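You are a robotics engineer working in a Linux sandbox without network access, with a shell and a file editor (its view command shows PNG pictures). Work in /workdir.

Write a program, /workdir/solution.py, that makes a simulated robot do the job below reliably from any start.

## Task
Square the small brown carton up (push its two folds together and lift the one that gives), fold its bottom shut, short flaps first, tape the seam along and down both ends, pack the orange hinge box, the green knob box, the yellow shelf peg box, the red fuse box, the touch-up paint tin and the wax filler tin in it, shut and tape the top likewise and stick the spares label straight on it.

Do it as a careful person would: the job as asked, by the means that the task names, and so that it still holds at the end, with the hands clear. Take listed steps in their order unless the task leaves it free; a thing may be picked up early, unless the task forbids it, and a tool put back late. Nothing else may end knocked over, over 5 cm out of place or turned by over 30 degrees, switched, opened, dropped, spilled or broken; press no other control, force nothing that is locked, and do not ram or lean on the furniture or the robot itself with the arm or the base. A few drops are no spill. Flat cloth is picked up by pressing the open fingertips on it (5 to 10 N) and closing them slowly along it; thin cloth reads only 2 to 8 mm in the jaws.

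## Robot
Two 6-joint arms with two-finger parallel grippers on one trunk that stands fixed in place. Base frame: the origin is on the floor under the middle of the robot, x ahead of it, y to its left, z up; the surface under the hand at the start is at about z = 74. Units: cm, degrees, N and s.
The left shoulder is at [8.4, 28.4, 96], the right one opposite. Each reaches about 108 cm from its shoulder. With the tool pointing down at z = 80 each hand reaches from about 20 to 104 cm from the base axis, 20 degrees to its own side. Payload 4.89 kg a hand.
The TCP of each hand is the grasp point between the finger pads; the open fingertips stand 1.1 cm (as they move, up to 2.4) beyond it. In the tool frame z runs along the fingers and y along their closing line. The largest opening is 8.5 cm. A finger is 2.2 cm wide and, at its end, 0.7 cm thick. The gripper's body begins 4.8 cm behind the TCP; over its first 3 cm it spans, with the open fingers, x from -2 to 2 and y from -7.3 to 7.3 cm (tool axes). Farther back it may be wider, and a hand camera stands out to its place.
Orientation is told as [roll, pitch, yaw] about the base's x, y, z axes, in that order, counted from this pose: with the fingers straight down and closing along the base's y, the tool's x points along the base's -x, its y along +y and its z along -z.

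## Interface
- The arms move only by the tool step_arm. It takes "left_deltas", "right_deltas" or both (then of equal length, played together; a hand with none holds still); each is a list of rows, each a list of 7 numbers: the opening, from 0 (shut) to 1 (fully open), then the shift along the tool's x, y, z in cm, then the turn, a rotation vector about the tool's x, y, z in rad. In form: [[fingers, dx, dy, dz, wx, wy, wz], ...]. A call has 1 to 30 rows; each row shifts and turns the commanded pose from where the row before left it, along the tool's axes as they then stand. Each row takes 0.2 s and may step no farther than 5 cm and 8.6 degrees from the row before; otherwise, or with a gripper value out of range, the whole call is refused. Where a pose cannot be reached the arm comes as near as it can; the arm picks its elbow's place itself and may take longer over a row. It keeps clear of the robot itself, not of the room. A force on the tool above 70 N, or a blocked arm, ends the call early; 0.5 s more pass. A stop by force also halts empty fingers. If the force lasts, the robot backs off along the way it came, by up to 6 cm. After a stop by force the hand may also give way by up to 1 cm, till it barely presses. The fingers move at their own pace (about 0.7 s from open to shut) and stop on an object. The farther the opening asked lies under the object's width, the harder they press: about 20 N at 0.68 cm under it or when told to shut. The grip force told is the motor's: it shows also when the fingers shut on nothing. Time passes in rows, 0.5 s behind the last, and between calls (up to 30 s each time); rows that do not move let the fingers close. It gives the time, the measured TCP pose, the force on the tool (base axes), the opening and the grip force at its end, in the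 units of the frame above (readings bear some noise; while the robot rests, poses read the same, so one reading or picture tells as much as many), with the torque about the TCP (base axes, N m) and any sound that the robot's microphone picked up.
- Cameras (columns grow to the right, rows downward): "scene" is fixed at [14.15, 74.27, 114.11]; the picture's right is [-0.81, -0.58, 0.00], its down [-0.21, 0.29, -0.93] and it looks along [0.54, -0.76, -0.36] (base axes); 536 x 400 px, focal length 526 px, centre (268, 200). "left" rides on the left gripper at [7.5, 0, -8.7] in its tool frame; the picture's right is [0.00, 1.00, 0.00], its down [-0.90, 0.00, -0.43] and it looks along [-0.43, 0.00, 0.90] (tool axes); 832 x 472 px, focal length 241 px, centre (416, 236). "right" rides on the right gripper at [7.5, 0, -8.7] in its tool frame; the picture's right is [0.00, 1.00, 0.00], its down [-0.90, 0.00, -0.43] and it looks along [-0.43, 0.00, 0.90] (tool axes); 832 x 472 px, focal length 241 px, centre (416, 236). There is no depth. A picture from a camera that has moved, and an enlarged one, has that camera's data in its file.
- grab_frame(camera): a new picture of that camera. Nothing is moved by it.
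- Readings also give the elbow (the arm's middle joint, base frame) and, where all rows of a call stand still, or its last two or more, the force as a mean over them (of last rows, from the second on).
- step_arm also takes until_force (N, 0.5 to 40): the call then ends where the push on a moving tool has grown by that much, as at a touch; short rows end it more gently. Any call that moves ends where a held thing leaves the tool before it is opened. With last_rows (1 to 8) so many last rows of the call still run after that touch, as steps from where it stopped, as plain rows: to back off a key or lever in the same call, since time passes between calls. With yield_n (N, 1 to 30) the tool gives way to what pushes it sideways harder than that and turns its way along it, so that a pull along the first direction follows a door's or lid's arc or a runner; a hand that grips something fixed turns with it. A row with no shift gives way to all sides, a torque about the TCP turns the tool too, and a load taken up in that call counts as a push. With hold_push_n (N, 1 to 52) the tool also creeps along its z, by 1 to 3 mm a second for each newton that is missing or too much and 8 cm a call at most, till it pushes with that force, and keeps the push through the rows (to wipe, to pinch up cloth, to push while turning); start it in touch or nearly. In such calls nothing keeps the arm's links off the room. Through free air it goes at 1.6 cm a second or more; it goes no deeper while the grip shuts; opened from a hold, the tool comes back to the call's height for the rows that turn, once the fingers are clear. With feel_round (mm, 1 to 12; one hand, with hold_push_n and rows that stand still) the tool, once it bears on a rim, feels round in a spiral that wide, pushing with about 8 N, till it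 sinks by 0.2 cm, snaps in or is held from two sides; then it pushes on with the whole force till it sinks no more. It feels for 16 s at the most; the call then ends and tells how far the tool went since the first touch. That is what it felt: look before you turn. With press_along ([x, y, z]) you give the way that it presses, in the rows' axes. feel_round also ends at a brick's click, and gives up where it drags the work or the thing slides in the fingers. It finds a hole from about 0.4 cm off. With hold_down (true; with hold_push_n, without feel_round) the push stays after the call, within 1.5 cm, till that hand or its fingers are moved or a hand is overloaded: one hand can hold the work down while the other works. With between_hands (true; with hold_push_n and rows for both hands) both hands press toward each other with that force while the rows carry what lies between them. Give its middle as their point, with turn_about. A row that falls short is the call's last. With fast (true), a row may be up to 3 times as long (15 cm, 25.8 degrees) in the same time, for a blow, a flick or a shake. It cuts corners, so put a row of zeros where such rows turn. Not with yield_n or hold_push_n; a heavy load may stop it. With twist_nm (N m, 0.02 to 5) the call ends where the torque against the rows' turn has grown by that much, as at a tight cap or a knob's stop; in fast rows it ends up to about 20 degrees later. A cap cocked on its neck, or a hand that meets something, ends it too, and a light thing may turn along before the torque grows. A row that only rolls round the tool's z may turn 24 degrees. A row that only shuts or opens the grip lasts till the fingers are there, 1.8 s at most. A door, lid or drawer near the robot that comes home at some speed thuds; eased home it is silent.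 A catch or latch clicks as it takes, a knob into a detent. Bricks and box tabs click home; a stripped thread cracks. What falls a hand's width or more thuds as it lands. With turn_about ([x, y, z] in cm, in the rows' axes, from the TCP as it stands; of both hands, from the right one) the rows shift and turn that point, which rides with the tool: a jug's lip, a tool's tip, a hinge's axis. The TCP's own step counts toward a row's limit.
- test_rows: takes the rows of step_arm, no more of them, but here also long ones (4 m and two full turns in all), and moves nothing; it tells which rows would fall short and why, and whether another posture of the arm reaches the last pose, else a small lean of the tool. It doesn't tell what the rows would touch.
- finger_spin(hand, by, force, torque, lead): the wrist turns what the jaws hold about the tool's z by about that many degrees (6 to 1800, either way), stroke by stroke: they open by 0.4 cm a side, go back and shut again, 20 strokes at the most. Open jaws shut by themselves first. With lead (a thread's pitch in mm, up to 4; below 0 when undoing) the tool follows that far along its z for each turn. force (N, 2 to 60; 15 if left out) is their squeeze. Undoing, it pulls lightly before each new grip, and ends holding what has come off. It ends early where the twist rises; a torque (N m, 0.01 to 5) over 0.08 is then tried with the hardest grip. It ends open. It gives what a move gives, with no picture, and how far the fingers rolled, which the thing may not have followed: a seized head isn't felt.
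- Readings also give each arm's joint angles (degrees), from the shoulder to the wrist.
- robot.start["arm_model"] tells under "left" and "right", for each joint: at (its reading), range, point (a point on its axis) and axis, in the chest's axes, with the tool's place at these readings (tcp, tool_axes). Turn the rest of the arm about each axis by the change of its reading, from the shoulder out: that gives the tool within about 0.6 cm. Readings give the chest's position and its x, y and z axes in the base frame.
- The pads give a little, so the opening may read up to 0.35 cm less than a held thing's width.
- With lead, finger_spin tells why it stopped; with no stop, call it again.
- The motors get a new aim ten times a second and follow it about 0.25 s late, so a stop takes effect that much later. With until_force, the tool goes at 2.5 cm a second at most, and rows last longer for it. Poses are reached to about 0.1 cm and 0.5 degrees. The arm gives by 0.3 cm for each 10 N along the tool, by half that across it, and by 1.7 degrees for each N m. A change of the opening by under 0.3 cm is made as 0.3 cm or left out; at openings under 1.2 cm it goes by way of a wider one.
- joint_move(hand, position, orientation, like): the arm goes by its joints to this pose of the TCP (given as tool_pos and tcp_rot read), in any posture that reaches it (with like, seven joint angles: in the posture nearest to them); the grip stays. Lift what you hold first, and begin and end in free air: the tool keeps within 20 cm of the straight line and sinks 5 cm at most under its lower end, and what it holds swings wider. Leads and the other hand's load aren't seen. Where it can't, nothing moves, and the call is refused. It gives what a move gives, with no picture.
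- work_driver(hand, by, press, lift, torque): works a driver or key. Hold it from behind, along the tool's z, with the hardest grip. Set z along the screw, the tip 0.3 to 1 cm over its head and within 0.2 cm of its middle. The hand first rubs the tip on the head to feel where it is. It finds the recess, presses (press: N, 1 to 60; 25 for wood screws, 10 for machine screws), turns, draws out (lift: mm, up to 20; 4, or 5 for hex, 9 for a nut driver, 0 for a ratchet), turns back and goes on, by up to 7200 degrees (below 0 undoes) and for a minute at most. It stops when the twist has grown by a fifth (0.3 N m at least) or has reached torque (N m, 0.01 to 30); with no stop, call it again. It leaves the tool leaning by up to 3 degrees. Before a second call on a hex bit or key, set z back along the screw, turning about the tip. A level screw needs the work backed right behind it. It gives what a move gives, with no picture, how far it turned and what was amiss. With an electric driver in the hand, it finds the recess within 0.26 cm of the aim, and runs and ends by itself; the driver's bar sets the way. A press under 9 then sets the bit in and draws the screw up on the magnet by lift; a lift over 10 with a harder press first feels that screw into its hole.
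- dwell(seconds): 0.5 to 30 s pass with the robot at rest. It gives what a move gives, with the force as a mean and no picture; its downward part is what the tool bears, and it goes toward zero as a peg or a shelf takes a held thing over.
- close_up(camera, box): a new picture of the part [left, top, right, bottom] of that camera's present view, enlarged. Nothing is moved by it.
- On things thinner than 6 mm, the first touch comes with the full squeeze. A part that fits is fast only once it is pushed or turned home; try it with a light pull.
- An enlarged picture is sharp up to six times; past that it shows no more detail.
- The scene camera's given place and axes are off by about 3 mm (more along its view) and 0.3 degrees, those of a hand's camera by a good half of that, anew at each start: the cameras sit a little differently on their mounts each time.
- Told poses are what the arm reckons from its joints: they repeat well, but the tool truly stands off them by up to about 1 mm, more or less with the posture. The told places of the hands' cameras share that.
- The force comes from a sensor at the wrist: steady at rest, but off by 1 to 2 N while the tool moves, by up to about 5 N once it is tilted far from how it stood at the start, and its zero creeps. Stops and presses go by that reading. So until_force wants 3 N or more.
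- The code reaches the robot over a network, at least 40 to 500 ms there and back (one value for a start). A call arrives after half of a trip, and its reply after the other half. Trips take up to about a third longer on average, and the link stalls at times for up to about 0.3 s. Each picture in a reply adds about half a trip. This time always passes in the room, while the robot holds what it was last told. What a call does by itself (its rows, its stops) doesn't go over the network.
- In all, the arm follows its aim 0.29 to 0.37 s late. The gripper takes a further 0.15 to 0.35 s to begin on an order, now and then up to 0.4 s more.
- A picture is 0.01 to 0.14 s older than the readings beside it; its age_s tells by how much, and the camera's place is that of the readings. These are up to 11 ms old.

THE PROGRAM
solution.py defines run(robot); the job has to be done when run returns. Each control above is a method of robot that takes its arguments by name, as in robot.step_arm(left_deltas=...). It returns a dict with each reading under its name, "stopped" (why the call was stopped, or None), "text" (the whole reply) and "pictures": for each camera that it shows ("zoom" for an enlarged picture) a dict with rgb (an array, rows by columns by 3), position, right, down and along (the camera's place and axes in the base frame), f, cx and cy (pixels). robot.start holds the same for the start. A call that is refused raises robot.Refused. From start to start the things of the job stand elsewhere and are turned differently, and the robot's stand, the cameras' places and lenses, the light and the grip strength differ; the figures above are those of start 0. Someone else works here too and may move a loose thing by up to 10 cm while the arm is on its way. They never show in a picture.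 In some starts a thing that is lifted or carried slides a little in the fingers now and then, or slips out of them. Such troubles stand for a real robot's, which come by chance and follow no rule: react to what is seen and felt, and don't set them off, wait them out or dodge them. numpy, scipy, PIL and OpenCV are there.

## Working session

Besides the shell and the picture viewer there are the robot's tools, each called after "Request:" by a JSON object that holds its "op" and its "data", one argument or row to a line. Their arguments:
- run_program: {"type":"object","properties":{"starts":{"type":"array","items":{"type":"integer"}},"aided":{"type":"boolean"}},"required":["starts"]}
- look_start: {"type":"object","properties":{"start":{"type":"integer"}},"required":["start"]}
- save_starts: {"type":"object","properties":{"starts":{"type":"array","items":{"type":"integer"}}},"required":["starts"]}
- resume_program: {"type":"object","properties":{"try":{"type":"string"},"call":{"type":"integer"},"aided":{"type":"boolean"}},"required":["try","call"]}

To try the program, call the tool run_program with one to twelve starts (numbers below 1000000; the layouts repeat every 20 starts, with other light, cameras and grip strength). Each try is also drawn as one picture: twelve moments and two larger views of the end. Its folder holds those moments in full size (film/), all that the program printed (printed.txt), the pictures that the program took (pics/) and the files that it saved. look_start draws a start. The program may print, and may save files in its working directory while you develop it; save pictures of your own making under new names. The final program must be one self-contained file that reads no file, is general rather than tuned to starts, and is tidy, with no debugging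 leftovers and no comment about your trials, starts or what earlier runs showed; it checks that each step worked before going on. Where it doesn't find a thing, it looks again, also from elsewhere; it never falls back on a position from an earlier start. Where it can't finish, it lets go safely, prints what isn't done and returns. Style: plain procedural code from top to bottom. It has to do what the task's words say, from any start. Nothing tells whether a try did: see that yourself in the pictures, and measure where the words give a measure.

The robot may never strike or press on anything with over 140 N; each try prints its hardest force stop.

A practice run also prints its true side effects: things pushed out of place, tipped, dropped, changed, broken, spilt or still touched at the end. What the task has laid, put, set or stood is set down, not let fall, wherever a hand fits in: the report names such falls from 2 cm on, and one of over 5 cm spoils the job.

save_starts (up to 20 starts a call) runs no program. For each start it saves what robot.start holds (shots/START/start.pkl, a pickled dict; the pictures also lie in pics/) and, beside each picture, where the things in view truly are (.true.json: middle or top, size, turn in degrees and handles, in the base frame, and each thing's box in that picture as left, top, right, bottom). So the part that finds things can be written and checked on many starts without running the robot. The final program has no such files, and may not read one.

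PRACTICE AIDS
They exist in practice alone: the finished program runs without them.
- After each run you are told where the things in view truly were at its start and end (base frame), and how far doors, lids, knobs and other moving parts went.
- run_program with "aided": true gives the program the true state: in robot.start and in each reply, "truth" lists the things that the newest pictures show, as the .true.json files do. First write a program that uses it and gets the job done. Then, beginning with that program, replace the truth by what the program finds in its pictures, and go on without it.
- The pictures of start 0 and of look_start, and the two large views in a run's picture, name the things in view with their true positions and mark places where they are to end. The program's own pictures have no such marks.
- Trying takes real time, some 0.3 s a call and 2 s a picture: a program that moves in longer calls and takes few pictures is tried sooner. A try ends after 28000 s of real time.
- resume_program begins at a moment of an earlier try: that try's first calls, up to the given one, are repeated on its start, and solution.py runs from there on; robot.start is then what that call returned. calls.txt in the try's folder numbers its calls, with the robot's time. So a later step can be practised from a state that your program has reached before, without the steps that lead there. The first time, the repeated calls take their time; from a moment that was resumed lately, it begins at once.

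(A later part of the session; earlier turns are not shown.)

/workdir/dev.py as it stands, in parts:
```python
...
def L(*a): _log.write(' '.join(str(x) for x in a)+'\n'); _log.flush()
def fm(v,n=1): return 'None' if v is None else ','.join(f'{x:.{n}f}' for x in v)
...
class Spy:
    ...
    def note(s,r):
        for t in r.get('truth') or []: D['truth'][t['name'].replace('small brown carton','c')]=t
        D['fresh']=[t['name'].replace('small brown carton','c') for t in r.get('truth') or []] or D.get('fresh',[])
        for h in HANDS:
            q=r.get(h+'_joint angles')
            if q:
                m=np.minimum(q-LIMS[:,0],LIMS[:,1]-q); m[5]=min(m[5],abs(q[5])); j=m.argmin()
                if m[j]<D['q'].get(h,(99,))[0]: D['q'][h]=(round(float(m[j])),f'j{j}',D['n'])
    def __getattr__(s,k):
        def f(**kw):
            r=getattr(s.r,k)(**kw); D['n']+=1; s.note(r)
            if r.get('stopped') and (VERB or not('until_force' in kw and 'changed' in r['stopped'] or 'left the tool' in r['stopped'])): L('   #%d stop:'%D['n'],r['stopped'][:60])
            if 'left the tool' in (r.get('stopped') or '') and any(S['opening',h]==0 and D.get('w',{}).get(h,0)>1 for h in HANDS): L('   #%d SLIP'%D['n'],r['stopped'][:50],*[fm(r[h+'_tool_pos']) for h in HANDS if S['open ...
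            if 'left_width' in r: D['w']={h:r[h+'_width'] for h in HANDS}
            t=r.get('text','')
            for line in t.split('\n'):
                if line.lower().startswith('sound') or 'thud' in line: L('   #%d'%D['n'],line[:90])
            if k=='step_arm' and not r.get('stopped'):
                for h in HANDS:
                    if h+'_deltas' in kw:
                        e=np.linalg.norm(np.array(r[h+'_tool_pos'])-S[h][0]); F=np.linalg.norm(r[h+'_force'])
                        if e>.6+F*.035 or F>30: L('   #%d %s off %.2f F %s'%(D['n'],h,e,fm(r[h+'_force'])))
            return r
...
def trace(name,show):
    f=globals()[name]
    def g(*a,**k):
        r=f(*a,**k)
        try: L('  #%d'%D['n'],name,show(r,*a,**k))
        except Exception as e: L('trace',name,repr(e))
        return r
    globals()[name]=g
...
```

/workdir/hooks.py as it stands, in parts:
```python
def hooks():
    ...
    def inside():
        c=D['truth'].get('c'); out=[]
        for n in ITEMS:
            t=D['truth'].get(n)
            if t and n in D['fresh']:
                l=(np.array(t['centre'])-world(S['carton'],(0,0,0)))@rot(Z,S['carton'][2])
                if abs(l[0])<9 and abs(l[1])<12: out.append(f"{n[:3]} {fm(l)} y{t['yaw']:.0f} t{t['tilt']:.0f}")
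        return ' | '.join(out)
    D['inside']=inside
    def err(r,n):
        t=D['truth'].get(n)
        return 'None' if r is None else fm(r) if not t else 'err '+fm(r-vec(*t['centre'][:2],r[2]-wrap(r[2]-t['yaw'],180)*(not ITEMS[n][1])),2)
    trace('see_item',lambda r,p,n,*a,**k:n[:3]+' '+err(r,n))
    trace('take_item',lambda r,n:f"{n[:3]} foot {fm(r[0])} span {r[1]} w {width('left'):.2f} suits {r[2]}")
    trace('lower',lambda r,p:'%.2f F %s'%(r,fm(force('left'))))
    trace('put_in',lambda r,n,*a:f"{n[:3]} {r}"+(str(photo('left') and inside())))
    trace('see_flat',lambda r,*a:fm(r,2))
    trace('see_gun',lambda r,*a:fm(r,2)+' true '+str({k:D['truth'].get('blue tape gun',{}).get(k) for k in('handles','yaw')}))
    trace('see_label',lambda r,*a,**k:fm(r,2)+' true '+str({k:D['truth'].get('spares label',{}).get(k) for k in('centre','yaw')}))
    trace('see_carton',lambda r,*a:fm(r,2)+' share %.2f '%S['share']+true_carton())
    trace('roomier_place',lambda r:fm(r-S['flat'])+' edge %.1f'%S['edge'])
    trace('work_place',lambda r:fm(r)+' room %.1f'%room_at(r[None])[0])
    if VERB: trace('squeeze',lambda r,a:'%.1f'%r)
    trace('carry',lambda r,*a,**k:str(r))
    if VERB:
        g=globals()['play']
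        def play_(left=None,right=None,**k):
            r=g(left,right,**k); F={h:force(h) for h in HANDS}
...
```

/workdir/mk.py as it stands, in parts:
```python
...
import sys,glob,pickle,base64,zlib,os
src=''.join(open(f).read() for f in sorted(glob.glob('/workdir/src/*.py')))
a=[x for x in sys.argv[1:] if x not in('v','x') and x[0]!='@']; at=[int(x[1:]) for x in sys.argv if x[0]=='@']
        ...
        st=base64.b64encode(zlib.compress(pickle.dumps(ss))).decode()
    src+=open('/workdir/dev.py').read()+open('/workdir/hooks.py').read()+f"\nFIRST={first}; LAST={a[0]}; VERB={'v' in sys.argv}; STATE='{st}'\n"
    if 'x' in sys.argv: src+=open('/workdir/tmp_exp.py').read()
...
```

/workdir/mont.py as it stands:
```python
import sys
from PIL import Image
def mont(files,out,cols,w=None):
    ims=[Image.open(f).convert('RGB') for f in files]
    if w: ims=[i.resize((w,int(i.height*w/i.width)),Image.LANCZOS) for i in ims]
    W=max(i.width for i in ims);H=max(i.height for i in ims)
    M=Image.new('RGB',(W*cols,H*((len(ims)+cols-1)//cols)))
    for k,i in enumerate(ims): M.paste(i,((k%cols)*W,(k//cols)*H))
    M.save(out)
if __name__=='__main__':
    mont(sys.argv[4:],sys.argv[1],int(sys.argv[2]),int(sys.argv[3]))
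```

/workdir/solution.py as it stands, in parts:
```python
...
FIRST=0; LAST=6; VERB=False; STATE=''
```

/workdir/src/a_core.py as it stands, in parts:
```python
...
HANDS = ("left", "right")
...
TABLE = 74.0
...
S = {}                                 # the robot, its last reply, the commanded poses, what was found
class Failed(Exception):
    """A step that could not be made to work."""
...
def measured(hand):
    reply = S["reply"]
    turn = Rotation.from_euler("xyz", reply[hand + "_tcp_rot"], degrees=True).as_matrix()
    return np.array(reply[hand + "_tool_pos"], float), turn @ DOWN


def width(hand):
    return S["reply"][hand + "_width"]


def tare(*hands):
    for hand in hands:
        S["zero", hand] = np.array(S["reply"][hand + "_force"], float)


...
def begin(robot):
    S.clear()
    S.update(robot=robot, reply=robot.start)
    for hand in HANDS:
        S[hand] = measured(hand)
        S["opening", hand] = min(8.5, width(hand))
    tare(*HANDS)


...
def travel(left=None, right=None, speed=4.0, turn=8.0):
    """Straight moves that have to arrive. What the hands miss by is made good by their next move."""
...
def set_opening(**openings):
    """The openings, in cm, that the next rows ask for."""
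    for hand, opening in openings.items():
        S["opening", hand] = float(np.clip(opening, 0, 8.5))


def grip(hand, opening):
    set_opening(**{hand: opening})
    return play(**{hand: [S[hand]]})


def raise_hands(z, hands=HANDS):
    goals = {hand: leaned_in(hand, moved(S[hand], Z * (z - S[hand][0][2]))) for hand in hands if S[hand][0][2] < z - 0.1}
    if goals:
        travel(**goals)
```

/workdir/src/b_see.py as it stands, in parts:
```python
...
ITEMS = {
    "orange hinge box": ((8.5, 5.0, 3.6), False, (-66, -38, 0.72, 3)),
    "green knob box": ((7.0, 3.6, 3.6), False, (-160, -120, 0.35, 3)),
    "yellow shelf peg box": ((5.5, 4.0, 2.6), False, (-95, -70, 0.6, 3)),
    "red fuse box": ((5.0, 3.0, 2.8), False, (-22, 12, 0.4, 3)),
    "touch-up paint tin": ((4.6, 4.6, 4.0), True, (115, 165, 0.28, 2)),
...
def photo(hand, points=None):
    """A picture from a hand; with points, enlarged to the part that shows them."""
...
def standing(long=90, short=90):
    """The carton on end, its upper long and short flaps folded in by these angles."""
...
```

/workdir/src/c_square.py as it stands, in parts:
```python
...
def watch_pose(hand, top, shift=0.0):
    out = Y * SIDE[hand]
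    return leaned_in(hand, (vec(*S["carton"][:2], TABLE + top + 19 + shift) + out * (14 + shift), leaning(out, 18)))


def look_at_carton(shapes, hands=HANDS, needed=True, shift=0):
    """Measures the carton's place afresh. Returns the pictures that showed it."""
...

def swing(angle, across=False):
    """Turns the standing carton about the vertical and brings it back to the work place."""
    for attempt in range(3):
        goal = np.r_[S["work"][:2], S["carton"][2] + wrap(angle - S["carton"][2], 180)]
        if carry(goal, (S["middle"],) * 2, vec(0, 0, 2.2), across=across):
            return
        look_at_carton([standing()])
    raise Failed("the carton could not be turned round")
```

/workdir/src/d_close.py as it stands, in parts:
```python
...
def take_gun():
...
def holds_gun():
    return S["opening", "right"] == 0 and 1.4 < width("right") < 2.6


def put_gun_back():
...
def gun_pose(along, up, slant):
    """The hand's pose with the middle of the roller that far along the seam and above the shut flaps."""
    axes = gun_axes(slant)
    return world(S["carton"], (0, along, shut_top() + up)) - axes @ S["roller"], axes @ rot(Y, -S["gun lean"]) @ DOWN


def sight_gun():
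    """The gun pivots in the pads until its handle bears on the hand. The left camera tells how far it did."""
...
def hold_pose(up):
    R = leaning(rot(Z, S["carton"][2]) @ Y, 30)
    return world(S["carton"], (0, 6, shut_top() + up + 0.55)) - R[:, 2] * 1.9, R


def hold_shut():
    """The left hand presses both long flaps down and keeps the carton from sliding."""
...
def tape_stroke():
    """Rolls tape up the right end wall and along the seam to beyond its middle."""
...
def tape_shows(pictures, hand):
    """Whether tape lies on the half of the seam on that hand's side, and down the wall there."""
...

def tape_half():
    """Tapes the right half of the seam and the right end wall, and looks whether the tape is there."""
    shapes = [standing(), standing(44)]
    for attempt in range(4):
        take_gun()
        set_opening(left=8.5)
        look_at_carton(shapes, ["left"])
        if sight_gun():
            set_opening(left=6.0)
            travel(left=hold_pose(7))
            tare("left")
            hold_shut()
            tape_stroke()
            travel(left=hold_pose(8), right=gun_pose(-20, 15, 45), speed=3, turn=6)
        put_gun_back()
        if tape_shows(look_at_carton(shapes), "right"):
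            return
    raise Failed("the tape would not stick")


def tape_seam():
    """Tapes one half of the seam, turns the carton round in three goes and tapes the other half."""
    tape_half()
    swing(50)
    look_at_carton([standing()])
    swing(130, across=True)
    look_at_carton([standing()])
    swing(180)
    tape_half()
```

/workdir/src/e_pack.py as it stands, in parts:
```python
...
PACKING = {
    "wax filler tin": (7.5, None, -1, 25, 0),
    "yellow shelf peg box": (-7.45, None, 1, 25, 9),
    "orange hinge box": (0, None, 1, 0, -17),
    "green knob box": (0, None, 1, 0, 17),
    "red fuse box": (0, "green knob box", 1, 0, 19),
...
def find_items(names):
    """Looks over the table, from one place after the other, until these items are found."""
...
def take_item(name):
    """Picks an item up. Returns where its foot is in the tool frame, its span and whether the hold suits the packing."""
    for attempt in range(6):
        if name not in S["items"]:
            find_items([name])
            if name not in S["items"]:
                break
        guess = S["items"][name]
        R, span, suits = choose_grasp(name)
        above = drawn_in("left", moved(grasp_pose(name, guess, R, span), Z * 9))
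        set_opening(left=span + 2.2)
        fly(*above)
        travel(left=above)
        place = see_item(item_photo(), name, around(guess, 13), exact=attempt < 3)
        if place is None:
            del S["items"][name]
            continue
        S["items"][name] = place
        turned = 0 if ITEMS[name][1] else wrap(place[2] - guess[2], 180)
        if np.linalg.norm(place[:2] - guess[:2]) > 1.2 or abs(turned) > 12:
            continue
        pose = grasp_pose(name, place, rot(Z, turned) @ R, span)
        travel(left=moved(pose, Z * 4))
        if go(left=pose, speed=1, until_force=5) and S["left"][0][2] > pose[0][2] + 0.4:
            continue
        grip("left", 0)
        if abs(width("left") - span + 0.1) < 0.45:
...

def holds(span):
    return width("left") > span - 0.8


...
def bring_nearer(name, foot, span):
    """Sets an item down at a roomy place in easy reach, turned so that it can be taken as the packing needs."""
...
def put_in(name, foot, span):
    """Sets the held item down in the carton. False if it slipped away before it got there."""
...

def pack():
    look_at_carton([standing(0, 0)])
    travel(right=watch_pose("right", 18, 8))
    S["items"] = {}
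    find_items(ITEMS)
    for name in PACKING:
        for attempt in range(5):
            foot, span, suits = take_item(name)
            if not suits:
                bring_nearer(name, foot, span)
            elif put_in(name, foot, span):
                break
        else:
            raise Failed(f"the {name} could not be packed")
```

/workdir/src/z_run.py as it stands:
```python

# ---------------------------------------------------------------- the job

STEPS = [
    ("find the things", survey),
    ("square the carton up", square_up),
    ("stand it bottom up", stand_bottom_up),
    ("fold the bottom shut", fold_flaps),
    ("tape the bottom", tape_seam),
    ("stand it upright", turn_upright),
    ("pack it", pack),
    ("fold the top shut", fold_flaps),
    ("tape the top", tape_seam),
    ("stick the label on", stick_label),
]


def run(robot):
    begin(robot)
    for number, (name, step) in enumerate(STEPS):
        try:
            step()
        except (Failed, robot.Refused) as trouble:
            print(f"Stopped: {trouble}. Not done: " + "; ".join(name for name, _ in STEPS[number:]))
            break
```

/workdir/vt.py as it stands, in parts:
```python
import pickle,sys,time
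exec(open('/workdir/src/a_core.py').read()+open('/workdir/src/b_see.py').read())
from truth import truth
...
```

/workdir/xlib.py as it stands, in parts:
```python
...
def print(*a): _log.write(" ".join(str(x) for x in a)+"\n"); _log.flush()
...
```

View /workdir/v/a.png

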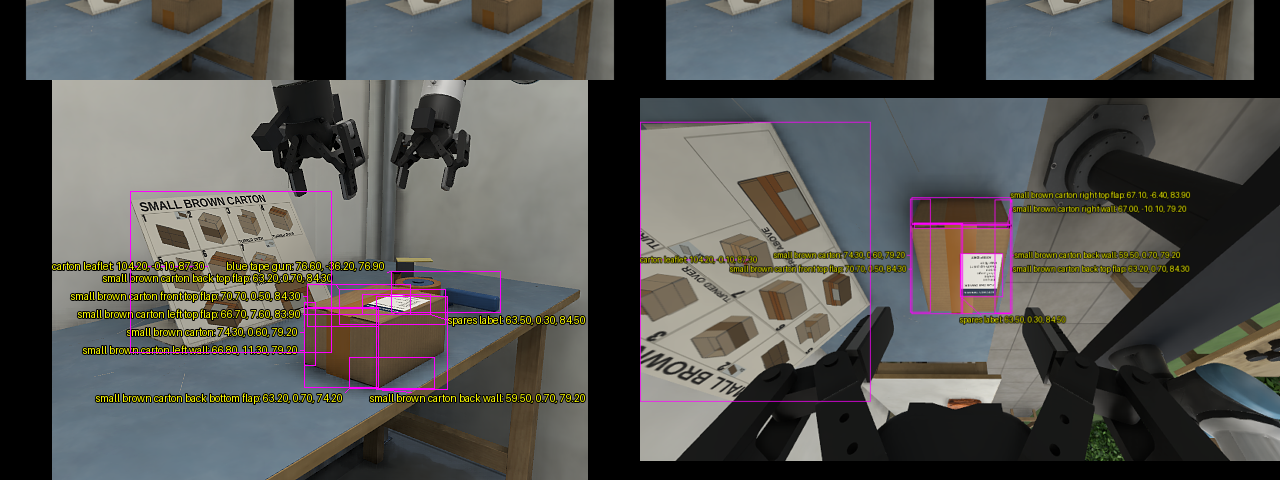

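```bash
cd /workdir && ls runs/00[1-4]*/*.png runs/00[1-4]*/pics/*zoom*.png 2>/dev/null | head -20; python3 - <<'E'
import glob
from PIL import Image
for f in sorted(glob.glob('/workdir/runs/00[1-3]*/**/*.png',recursive=True)):
    if 'film' not in f: print(f[14:],Image.open(f).size,end='; ')
E
```

```text
runs/002_start0/carton_scene.png
runs/002_start0/film.png
runs/002_start0/gun_right.png
runs/002_start0/gun_scene.png
runs/002_start0/p1.png
runs/002_start0/p1z.png
runs/002_start0/p2.png
runs/002_start0/p2z.png
runs/002_start0/p3.png
runs/002_start0/p3z.png
runs/002_start0/pics/001_zoom.png
runs/002_start0/pics/002_zoom.png
runs/002_start0/pics/003_zoom.png
runs/002_start0/pics/004_zoom.png
runs/002_start0/pics/007_zoom.png
runs/002_start0/pics/011_zoom.png
runs/002_start0/pics/014_zoom.png
runs/002_start0/poster.png
runs/003_start0/film.png
runs/003_start0/g1.png
002_start0/carton_scene.png (536, 400); 002_start0/gun_right.png (832, 472); 002_start0/gun_scene.png (536, 400); 002_start0/p1.png (832, 472); 002_start0/p1z.png (832, 472); 002_start0/p2.png (832, 472); 002_start0/p2z.png (832, 472); 002_start0/p3.png (832, 472); 002_start0/p3z.png (832, 472); 002_start0/pics/000_left.png (832, 472); 002_start0/pics/000_right.png (832, 472); 002_start0/pics/000_scene.png (536, 400); 002_start0/pics/001_zoom.png (536, 400); 002_start0/pics/002_zoom.png (536, 400); 002_start0/pics/003_zoom.png (536, 400); 002_start0/pics/004_zoom.png (832, 472); 002_start0/pics/006_right.png (832, 472); 002_start0/pics/007_zoom.png (832, 472); 002_start0/pics/010_right.png (832, 472); 002_start0/pics/011_zoom.png (832, 472); 002_start0/pics/013_right.png (832, 472); 002_start0/pics/014_zoom.png (832, 472); 002_start0/poster.png (536, 400); 003_start0/g1.png (832, 472); 003_start0/g1b.png (832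, 472); 003_start0/g2.png (832, 472); 003_start0/g2b.png (832, 472); 003_start0/g3.png (832, 472); 003_start0/g3b.png (832, 472); 003_start0/l1.png (832, 472); 003_start0/p1.png (832, 472); 003_start0/p1a.png (832, 472); 003_start0/p1b.png (832, 472); 003_start0/p1c.png (832, 472); 003_start0/p1d.png (832, 472); 003_start0/pics/000_left.png (832, 472); 003_start0/pics/000_right.png (832, 472); 003_start0/pics/000_scene.png (536, 400); 003_start0/pics/002_right.png (832, 472); 003_start0/pics/003_zoom.png (832, 472); 003_start0/pics/004_zoom.png (832, 472); 003_start0/pics/005_zoom.png (832, 472); 003_start0/pics/006_zoom.png (832, 472); 003_start0/pics/009_right.png (832, 472); 003_start0/pics/010_zoom.png (832, 472); 003_start0/pics/011_right.png (832, 472); 003_start0/pics/012_zoom.png (832, 472); 003_start0/pics/014_right.png (832, 472); 003_start0/pics/015_zoom.png (832, 472); 003_start0/pics/016_right.png (832, 472); 003_start0/pics/018_zoom.png (832, 472); 003_start0/pics/022_right.png (832, 472); 003_start0/pics/023_zoom.png (832, 472); 003_start0/pics/024_right.png (832, 472); 003_start0/pics/025_zoom.png (832, 472); 003_start0/pics/028_right.png (832, 472); 003_start0/pics/029_zoom.png (832, 472); 
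```

```bash
cd /workdir && R=runs/003_start0; python3 mont.py v/a.png 2 800 $R/p1a.png $R/p1b.png $R/p1c.png $R/p1d.png
```

```text
(no output)
```

View /workdir/v/a.png

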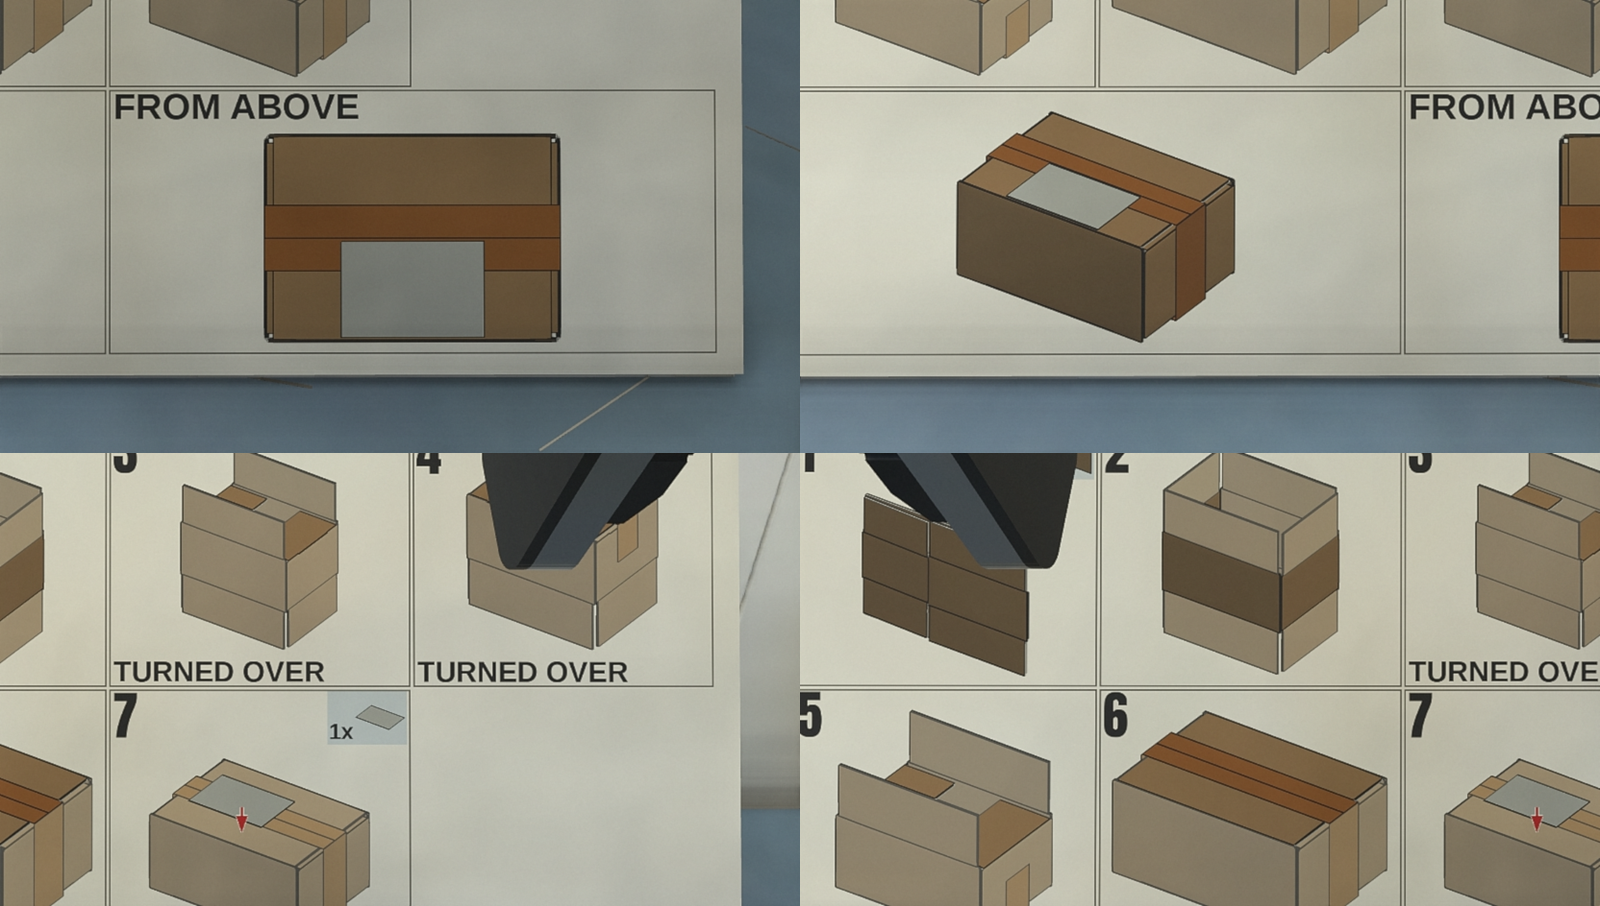

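```bash
cd /workdir && cat > ed.py <<'E'
def sub(f,a,b,n=1):
    s=open(f).read(); assert s.count(a)>=1,(f,a); open(f,'w').write(s.replace(a,b) if n==0 else s.replace(a,b,n))
def cut(f,a,b,new):
    s=open(f).read(); i=s.index(a); j=len(s) if b is None else s.index(b,i); open(f,'w').write(s[:i]+new+s[j:])
A,B,C,Dd,Ee,Ff,Zz=('/workdir/src/'+x for x in('a_core.py','b_see.py','c_square.py','d_close.py','e_pack.py','f_label.py','z_run.py'))
E
python3 - <<'E'
from ed import *
cut(Dd,'def tape_half',None,'''def tape_half():
    """Tapes the right half of the seam and the right end wall."""
    take_gun()
    set_opening(left=8.5)
    look_at_carton([standing(), standing(44)], ["left"])
    if sight_gun():
        set_opening(left=6.0)
        travel(left=hold_pose(7))
        tare("left")
        hold_shut()
        tape_stroke()
        travel(left=hold_pose(8), right=gun_pose(-20, 15, 45), speed=3, turn=6)
    put_gun_back()


def tape_seam():
    """Tapes one half of the seam, turns the carton round in three goes and tapes the other half."""
    for attempt in range(10):
        pictures = look_at_carton([standing(), standing(44)])
        if astray():
            swing(0, across=abs(S["carton"][2]) > 65)
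        elif not tape_shows(pictures, "right"):
            tape_half()
        elif not tape_shows(pictures, "left"):
            swing(50)
            look_at_carton([standing()])
            swing(130, across=True)
            look_at_carton([standing()])
            swing(180)
        else:
            return
    raise Failed("the tape would not stick")
''')
sub(C,'''def swing(angle''','''def astray():
    return np.linalg.norm(S["carton"][:2] - S["work"][:2]) > 4 or abs(S["carton"][2]) > 9


def swing(angle''')
sub(Ee,'''            del S["items"][name]
            return foot, span, suits
''','''            del S["items"][name]
            S["held"] = name, foot, span
            return suits
''')
sub(Ee,'''    """Picks an item up. Returns where its foot is in the tool frame, its span and whether the hold suits the packing."""''',
'''    """Picks an item up and notes where its foot is in the tool frame. Tells whether the hold suits the packing."""''')
cut(Ee,'def pack():',None,'''def pack():
    look_at_carton([standing(0, 0)])
    travel(right=watch_pose("right", 18, 8))
    waiting = [name for name in PACKING if name not in S["packed"]]
    find_items(waiting)
    for name in waiting:
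        for attempt in range(6):
            if not take_item(name):
                bring_nearer(*S["held"])
            elif put_in(*S["held"]):
                S["packed"].append(name)
                break
        else:
            raise Failed(f"the {name} could not be packed")
''')
sub(Ee,'''def holds(span):
    return width("left") > span - 0.8
''','''def holds(span):
    return S["opening", "left"] == 0 and width("left") > span - 0.8
''')
sub(A,'S.update(robot=robot, reply=robot.start)','S.update(robot=robot, reply=robot.start, items={}, packed=[])')
cut(Zz,'def run(robot)',None,'''def let_go():
    """Sets down whatever the hands hold and takes them clear."""
    for hand in HANDS:
        S[hand] = measured(hand)
    raise_hands(TABLE + 32)
    if holds_gun():
        put_gun_back()
    if "held" in S and holds(S["held"][2]):
        bring_nearer(*S["held"])
    raise_hands(TABLE + 36)
    for hand in HANDS:
        grip(hand, 8.5)


def tried(step):
    """Runs a step. Returns what went wrong, if anything did."""
    try:
        step()
    except (Failed, S["robot"].Refused) as trouble:
        return str(trouble)
    return None


def run(robot):
    begin(robot)
    for number, (name, step, tries) in enumerate(STEPS):
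        for attempt in range(tries):
            trouble = tried(step)
            if trouble is None:
                break
            print(f"Trouble at the step '{name}': {trouble}.")
            tried(let_go)
        else:
            print("Not done: " + "; ".join(name for name, _, _ in STEPS[number:]) + ".")
            return
    tried(let_go)
    print("The carton is packed, taped and labelled.")
''')
cut(Zz,'STEPS = [','def let_go','''# What to do, and how often it may be begun.
STEPS = [
    ("find the things", survey, 2),
    ("square the carton up", square_up, 2),
    ("stand it bottom up", stand_bottom_up, 1),
    ("fold the bottom shut", fold_flaps, 2),
    ("tape the bottom", tape_seam, 3),
    ("stand it upright", turn_upright, 1),
    ("pack it", pack, 3),
    ("fold the top shut", fold_flaps, 2),
    ("tape the top", tape_seam, 3),
    ("stick the label on", stick_label, 1),
]


''')
cut('dev.py','def run(robot):',None,'''_run=run
def save(k): pickle.dump({**{k:v for k,v in S.items() if k not in('robot','reply')},'n':D['n']},open(f'state{k}.pkl','wb'))
def mark(t):
    L(f"== {t} (call {D['n']}, clock {S['reply']['clock']:.0f}, real {time.time()-D['t0']:.0f})",D['q'] if any(v[0]<10 for v in D['q'].values()) else ''); D['q']={}
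def run(robot):
    b=begin
    def begin_(r):
        b(r)
        if STATE:
            st=min(pickle.loads(zlib.decompress(base64.b64decode(STATE))),key=lambda s:sum(np.linalg.norm(s.get(h,S[h])[0]-S[h][0]) for h in HANDS)); D['n']=st.pop('n'); S.update(st)
    globals()['begin']=begin_
    hooks()
    def wrapped(i,name,step):
        def f():
            if i not in D: save(i)
            D[i]=1; mark(f'{i} {name}')
            try: step()
            except Exception as e:
                L('FAILED #%d'%D['n'],repr(e) if isinstance(e,Failed) else traceback.format_exc()[-900:]); save('F%d'%D['n']); raise
            if i==LAST: save(i+1)
        return f
    STEPS[:]=[(n,wrapped(i,n,s),t) for i,(n,s,t) in enumerate(STEPS) if FIRST<=i<=LAST]
    _run(Spy(robot)); mark('end')
''')
sub('dev.py',"any(S['opening',h]==0 and D.get","any(h+' hand' in r['stopped'] and S['opening',h]==0 and D.get")
sub('dev.py',"        for t in r.get('truth') or []: D['truth']","""        for t in r.get('truth') or []:
            n=t['name'].replace('small brown carton','c'); o=D['truth'].get(n)
            if o and (n in ITEMS or n in('blue tape gun','label dispenser','carton leaflet')) and abs(t['centre'][2]-o['centre'][2])<.3 and np.linalg.norm(np.subtract(t['centre'],o['centre']))>1 and t['centre'][2]<(90 if 'leaf' in n else 78) and ('carton' not in S or np.linalg.norm(np.subtract(t['centre'][:2],S['carton'][:2]))>12): L('   #%d MOVED'%D['n'],n,o['centre'],t['centre'])
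        for t in r.get('truth') or []: D['truth']""")
sub('hooks.py','''lambda r,n:f"{n[:3]} foot {fm(r[0])} span {r[1]} w {width('left'):.2f} suits {r[2]}")''','''lambda r,n:f"{n[:3]} span {S['held'][2]} w {width('left'):.2f} suits {r}")''')
sub('hooks.py','''(str(photo('left') and inside()))''','''(str(photo('left') and inside()) if n[:3]=='tou' or VERB else '')''')
sub('hooks.py',"    trace('see_carton',lambda r,*a:fm(r,2)+","    trace('see_carton',lambda r,*a:fm(r,2)+(' CMOVED' if r is not None and np.linalg.norm(r[:2]-a[2][:2])>1.5 else '')+")
E
cat > sumlog.sh <<'E'
#!/bin/bash
# sumlog.sh RUN : one short block per start
for d in /workdir/runs/$(printf %03d $1)_start*; do echo "## $(basename $d) $(grep '^== end' $d/log.txt | cut -c4-60) | $(tail -1 $d/printed.txt | cut -c1-70)"; grep -E 'FAILED|SLIP|MOVED| off |stop:|False|None |None$|thud|Error|j[0-9]' $d/log.txt | grep -v 'suits False' | awk '!(/tape_shows False/)' | cut -c1-${2:-120} | head -${3:-12}; done
E
chmod +x sumlog.sh; python3 mk.py 9
```

```text
(no output)
```

Request:
{"op": "run_program", "data": {
  "starts": [1,2,4,5,6,8,9,11,12,13,14,15],
  "aided": true
}}

```text
start 1: the program ran to its end; ended at 1180 s after 623 calls; force stops 0; side effects: none; picture: runs/052_start1/film.png
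truly, at the start (base frame, cm): small brown carton middle [73.5, 0.2, 74.2], turned -90.0 degrees; orange hinge box middle [60.5, 30.3, 75.8], turned 127.0 degrees; small brown carton inside top [69.0, 0.2, 81.6], turned -90.0 degrees; green knob box middle [80.8, 37.0, 75.8], turned 162.0 degrees; yellow shelf peg box middle [89.8, 5.6, 75.3], turned 47.0 degrees; red fuse box middle [68.0, 19.1, 75.4], turned 166.0 degrees; touch-up paint tin middle [78.7, 17.1, 76.0], turned -12.0 degrees; wax filler tin middle [90.7, 35.9, 75.2], turned -136.0 degrees; spares label middle [79.2, -49.5, 81.5], turned -90.0 degrees; small brown carton back bottom flap middle [64.7, -14.3, 75.1], turned to 0.0 degrees (shut 90.0, open 0.0); small brown carton back wall middle [73.5, -14.3, 75.1], turned to 178.0 degrees (shut 90.0, open 0.0); small brown carton left bottom flap middle [65.1, 3.5, 74.8], turned to 0.0 degrees (shut 90.0, open 0.0); small brown carton front bottom flap middle [64.7, 0.2, 74.2], turned to 0.0 degrees (shut 90.0, open 0.0); small brown carton back top flap middle [82.3, -14.3, 75.1], turned to 0.0 degrees (shut 90.0, open 0.0); blue tape gun middle [76.3, -35.1, 76.9], turned 2.0 degrees; small brown carton left wall middle [73.5, 3.5, 74.8], turned to 2.0 degrees (shut 90.0, open 0.0)
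truly, at the end (base frame, cm): small brown carton middle [74.6, 1.7, 79.2], turned -90.0 degrees; spares label middle [63.8, 1.5, 84.5], turned 1.0 degrees; small brown carton right top flap middle [67.3, -5.2, 83.9], turned to 89.9 degrees (shut 90.0, open 0.0); small brown carton left top flap middle [67.1, 8.8, 83.9], turned to 89.9 degrees (shut 90.0, open 0.0); small brown carton front top flap middle [71.0, 1.7, 84.3], turned to 90.2 degrees (shut 90.0, open 0.0); small brown carton back top flap middle [63.5, 1.8, 84.3], turned to 90.3 degrees (shut 90.0, open 0.0); small brown carton right wall middle [67.3, -8.9, 79.2], turned to 90.5 degrees (shut 90.0, open 0.0); small brown carton left wall middle [67.1, 12.4, 79.2], turned to 90.5 degrees (shut 90.0, open 0.0); small brown carton back wall middle [59.8, 1.8, 79.2], turned to 89.5 degrees (shut 90.0, open 0.0); blue tape gun middle [76.3, -35.2, 76.9], turned 1.0 degrees
truly, parts that move: small brown carton back bottom flap turns from 90 (shut) to 0 (open) degrees: 0 at the start, 0 to 90.3 on the way, 90 at the end; small brown carton back wall turns from 90 (shut) to 0 (open) degrees: 178 at the start, 45 to 178 on the way, 89.5 at the end; small brown carton left bottom flap turns from 90 (shut) to 0 (open) degrees: 0 at the start, 0 to 156.5 on the way, 89.7 at the end; small brown carton front bottom flap turns from 90 (shut) to 0 (open) degrees: 0 at the start, 0 to 90.4 on the way, 90 at the end; small brown carton back top flap turns from 90 (shut) to 0 (open) degrees: 0 at the start, 0 to 90.3 on the way, 90.3 at the end; small brown carton left wall turns from 90 (shut) to 0 (open) degrees: 2 at the start, 2 to 135 on the way, 90.5 at the end; small brown carton left top flap turns from 90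 (shut) to 0 (open) degrees: 0 at the start, -0.4 to 153.1 on the way, 89.9 at the end; small brown carton right wall turns from 90 (shut) to 0 (open) degrees: 2 at the start, 2 to 135 on the way, 90.5 at the end
The carton is packed, taped and labelled.

start 2: the program ran to its end; ended at 1145 s after 622 calls; force stops 0; side effects: none; picture: runs/052_start2/film.png
truly, at the start (base frame, cm): small brown carton middle [71.9, 1.8, 74.2], turned -70.0 degrees; orange hinge box middle [89.6, 24.6, 75.8], turned -151.0 degrees; small brown carton inside top [67.7, 0.2, 81.6], turned -70.0 degrees; green knob box middle [75.4, 38.3, 75.8], turned 37.0 degrees; yellow shelf peg box middle [94.3, 7.1, 75.3], turned -16.0 degrees; red fuse box middle [76.7, 23.9, 75.4], turned 104.0 degrees; touch-up paint tin middle [86.2, 34.7, 76.0], turned 106.0 degrees; wax filler tin middle [98.0, 40.1, 75.2], turned -157.0 degrees; spares label middle [83.0, -45.9, 81.5], turned -104.0 degrees; small brown carton back bottom flap middle [68.7, -14.8, 75.1], turned to 0.0 degrees (shut 90.0, open 0.0); small brown carton right bottom flap middle [70.2, -17.8, 74.4], turned to -0.0 degrees (shut 90.0, open 0.0); small brown carton front bottom flap middle [63.7, -1.3, 74.2], turned to 0.0 degrees (shut 90.0, open 0.0); small brown carton left bottom flap middle [62.9, 1.9, 74.8], turned to 0.0 degrees (shut 90.0, open 0.0); small brown carton back wall middle [76.9, -11.8, 75.1], turned to 178.0 degrees (shut 90.0, open 0.0); small brown carton left wall middle [70.8, 4.8, 74.8], turned to 2.0 degrees (shut 90.0, open 0.0); small brown carton left top flap middle [78.6, 7.8, 74.8], turned to 0.0 degrees (shut 90.0, open 0.0)
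truly, at the end (base frame, cm): small brown carton middle [79.9, 2.9, 79.2], turned -90.0 degrees; spares label middle [68.9, 2.6, 84.5], turned 0.0 degrees; small brown carton right top flap middle [72.5, -4.0, 83.9], turned to 89.9 degrees (shut 90.0, open 0.0); small brown carton left top flap middle [72.3, 10.0, 83.9], turned to 89.9 degrees (shut 90.0, open 0.0); small brown carton front top flap middle [76.2, 2.9, 84.3], turned to 90.2 degrees (shut 90.0, open 0.0); small brown carton back top flap middle [68.7, 3.1, 84.3], turned to 90.2 degrees (shut 90.0, open 0.0); small brown carton right wall middle [72.5, -7.7, 79.2], turned to 90.9 degrees (shut 90.0, open 0.0); small brown carton left wall middle [72.4, 13.7, 79.2], turned to 90.9 degrees (shut 90.0, open 0.0); small brown carton back wall middle [65.0, 3.1, 79.2], turned to 89.1 degrees (shut 90.0, open 0.0); blue tape gun middle [78.9, -28.9, 76.9], turned 5.0 degrees
truly, parts that move: small brown carton back bottom flap turns from 90 (shut) to 0 (open) degrees: 0 at the start, 0 to 90.3 on the way, 90 at the end; small brown carton right bottom flap turns from 90 (shut) to 0 (open) degrees: -0 at the start, -0 to 160.4 on the way, 89.7 at the end; small brown carton front bottom flap turns from 90 (shut) to 0 (open) degrees: 0 at the start, 0 to 90.3 on the way, 90 at the end; small brown carton left bottom flap turns from 90 (shut) to 0 (open) degrees: 0 at the start, 0 to 165.4 on the way, 89.7 at the end; small brown carton back wall turns from 90 (shut) to 0 (open) degrees: 178 at the start, 45 to 178 on the way, 89.1 at the end; small brown carton left wall turns from 90 (shut) to 0 (open) degrees: 2 at the start, 2 to 135 on the way, 90.9 at the end; small brown carton left top flap turns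 from 90 (shut) to 0 (open) degrees: 0 at the start, 0 to 152.9 on the way, 89.9 at the end; small brown carton back top flap turns from 90 (shut) to 0 (open) degrees: 0 at the start, 0 to 90.3 on the way, 90.2 at the end
The carton is packed, taped and labelled.

start 4: the program ran to its end; ended at 1095 s after 627 calls; force stops 0; side effects: none; picture: runs/052_start4/film.png
truly, at the start (base frame, cm): small brown carton middle [63.0, 13.5, 74.2], turned -88.0 degrees; orange hinge box middle [63.0, 45.0, 75.8], turned 64.0 degrees; small brown carton inside top [58.5, 13.3, 81.6], turned -88.0 degrees; green knob box middle [73.2, 47.7, 75.8], turned -26.0 degrees; yellow shelf peg box middle [61.6, 30.5, 75.3], turned -155.0 degrees; red fuse box middle [89.6, 20.6, 75.4], turned 51.0 degrees; touch-up paint tin middle [90.5, 36.1, 76.0], turned 128.0 degrees; wax filler tin middle [87.8, 44.3, 75.2], turned -165.0 degrees; spares label middle [74.3, -39.5, 81.5], turned -90.0 degrees; small brown carton back bottom flap middle [54.8, -1.3, 75.1], turned to 0.0 degrees (shut 90.0, open 0.0); small brown carton right bottom flap middle [55.3, -4.6, 74.4], turned to -0.0 degrees (shut 90.0, open 0.0); small brown carton back wall middle [63.5, -1.0, 75.1], turned to 178.0 degrees (shut 90.0, open 0.0); small brown carton back top flap middle [72.3, -0.7, 75.1], turned to 0.0 degrees (shut 90.0, open 0.0); small brown carton front bottom flap middle [54.2, 13.2, 74.2], turned to 0.0 degrees (shut 90.0, open 0.0); small brown carton left bottom flap middle [54.5, 16.4, 74.8], turned to 0.0 degrees (shut 90.0, open 0.0); small brown carton left wall middle [62.9, 16.7, 74.8], turned to 2.0 degrees (shut 90.0, open 0.0)
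truly, at the end (base frame, cm): small brown carton middle [70.4, 2.8, 79.2], turned -91.0 degrees; spares label middle [59.6, 2.5, 84.5], turned 0.0 degrees; small brown carton right top flap middle [62.9, -4.1, 83.9], turned to 90.0 degrees (shut 90.0, open 0.0); small brown carton left top flap middle [63.0, 9.9, 83.9], turned to 90.0 degrees (shut 90.0, open 0.0); small brown carton front top flap middle [66.7, 2.8, 84.3], turned to 90.2 degrees (shut 90.0, open 0.0); small brown carton back top flap middle [59.2, 2.9, 84.3], turned to 90.3 degrees (shut 90.0, open 0.0); small brown carton left wall middle [63.1, 13.6, 79.2], turned to 89.9 degrees (shut 90.0, open 0.0); small brown carton right wall middle [62.8, -7.8, 79.2], turned to 89.9 degrees (shut 90.0, open 0.0); small brown carton back wall middle [55.5, 3.0, 79.2], turned to 90.1 degrees (shut 90.0, open 0.0); blue tape gun middle [71.7, -25.2, 76.9], turned 2.0 degrees; small brown carton back bottom flap middle [59.2, 2.9, 74.2], turned to 90.0 degrees (shut 90.0, open 0.0)
truly, parts that move: small brown carton back bottom flap turns from 90 (shut) to 0 (open) degrees: 0 at the start, 0 to 90.3 on the way, 90 at the end; small brown carton right bottom flap turns from 90 (shut) to 0 (open) degrees: -0 at the start, -0 to 169.9 on the way, 89.7 at the end; small brown carton back wall turns from 90 (shut) to 0 (open) degrees: 178 at the start, 45 to 178 on the way, 90.1 at the end; small brown carton back top flap turns from 90 (shut) to 0 (open) degrees: 0 at the start, 0 to 90.3 on the way, 90.3 at the end; small brown carton front bottom flap turns from 90 (shut) to 0 (open) degrees: 0 at the start, 0 to 90.3 on the way, 90 at the end; small brown carton left bottom flap turns from 90 (shut) to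 0 (open) degrees: 0 at the start, 0 to 158.4 on the way, 89.7 at the end; small brown carton left wall turns from 90 (shut) to 0 (open) degrees: 2 at the start, 2 to 135 on the way, 89.9 at the end; small brown carton left top flap turns from 90 (shut) to 0 (open) degrees: 0 at the start, 0 to 153.1 on the way, 90 at the end
The carton is packed, taped and labelled.

start 5: the program ran to its end; ended at 749 s after 441 calls; force stops 0; side effects: none; picture: runs/052_start5/film.png
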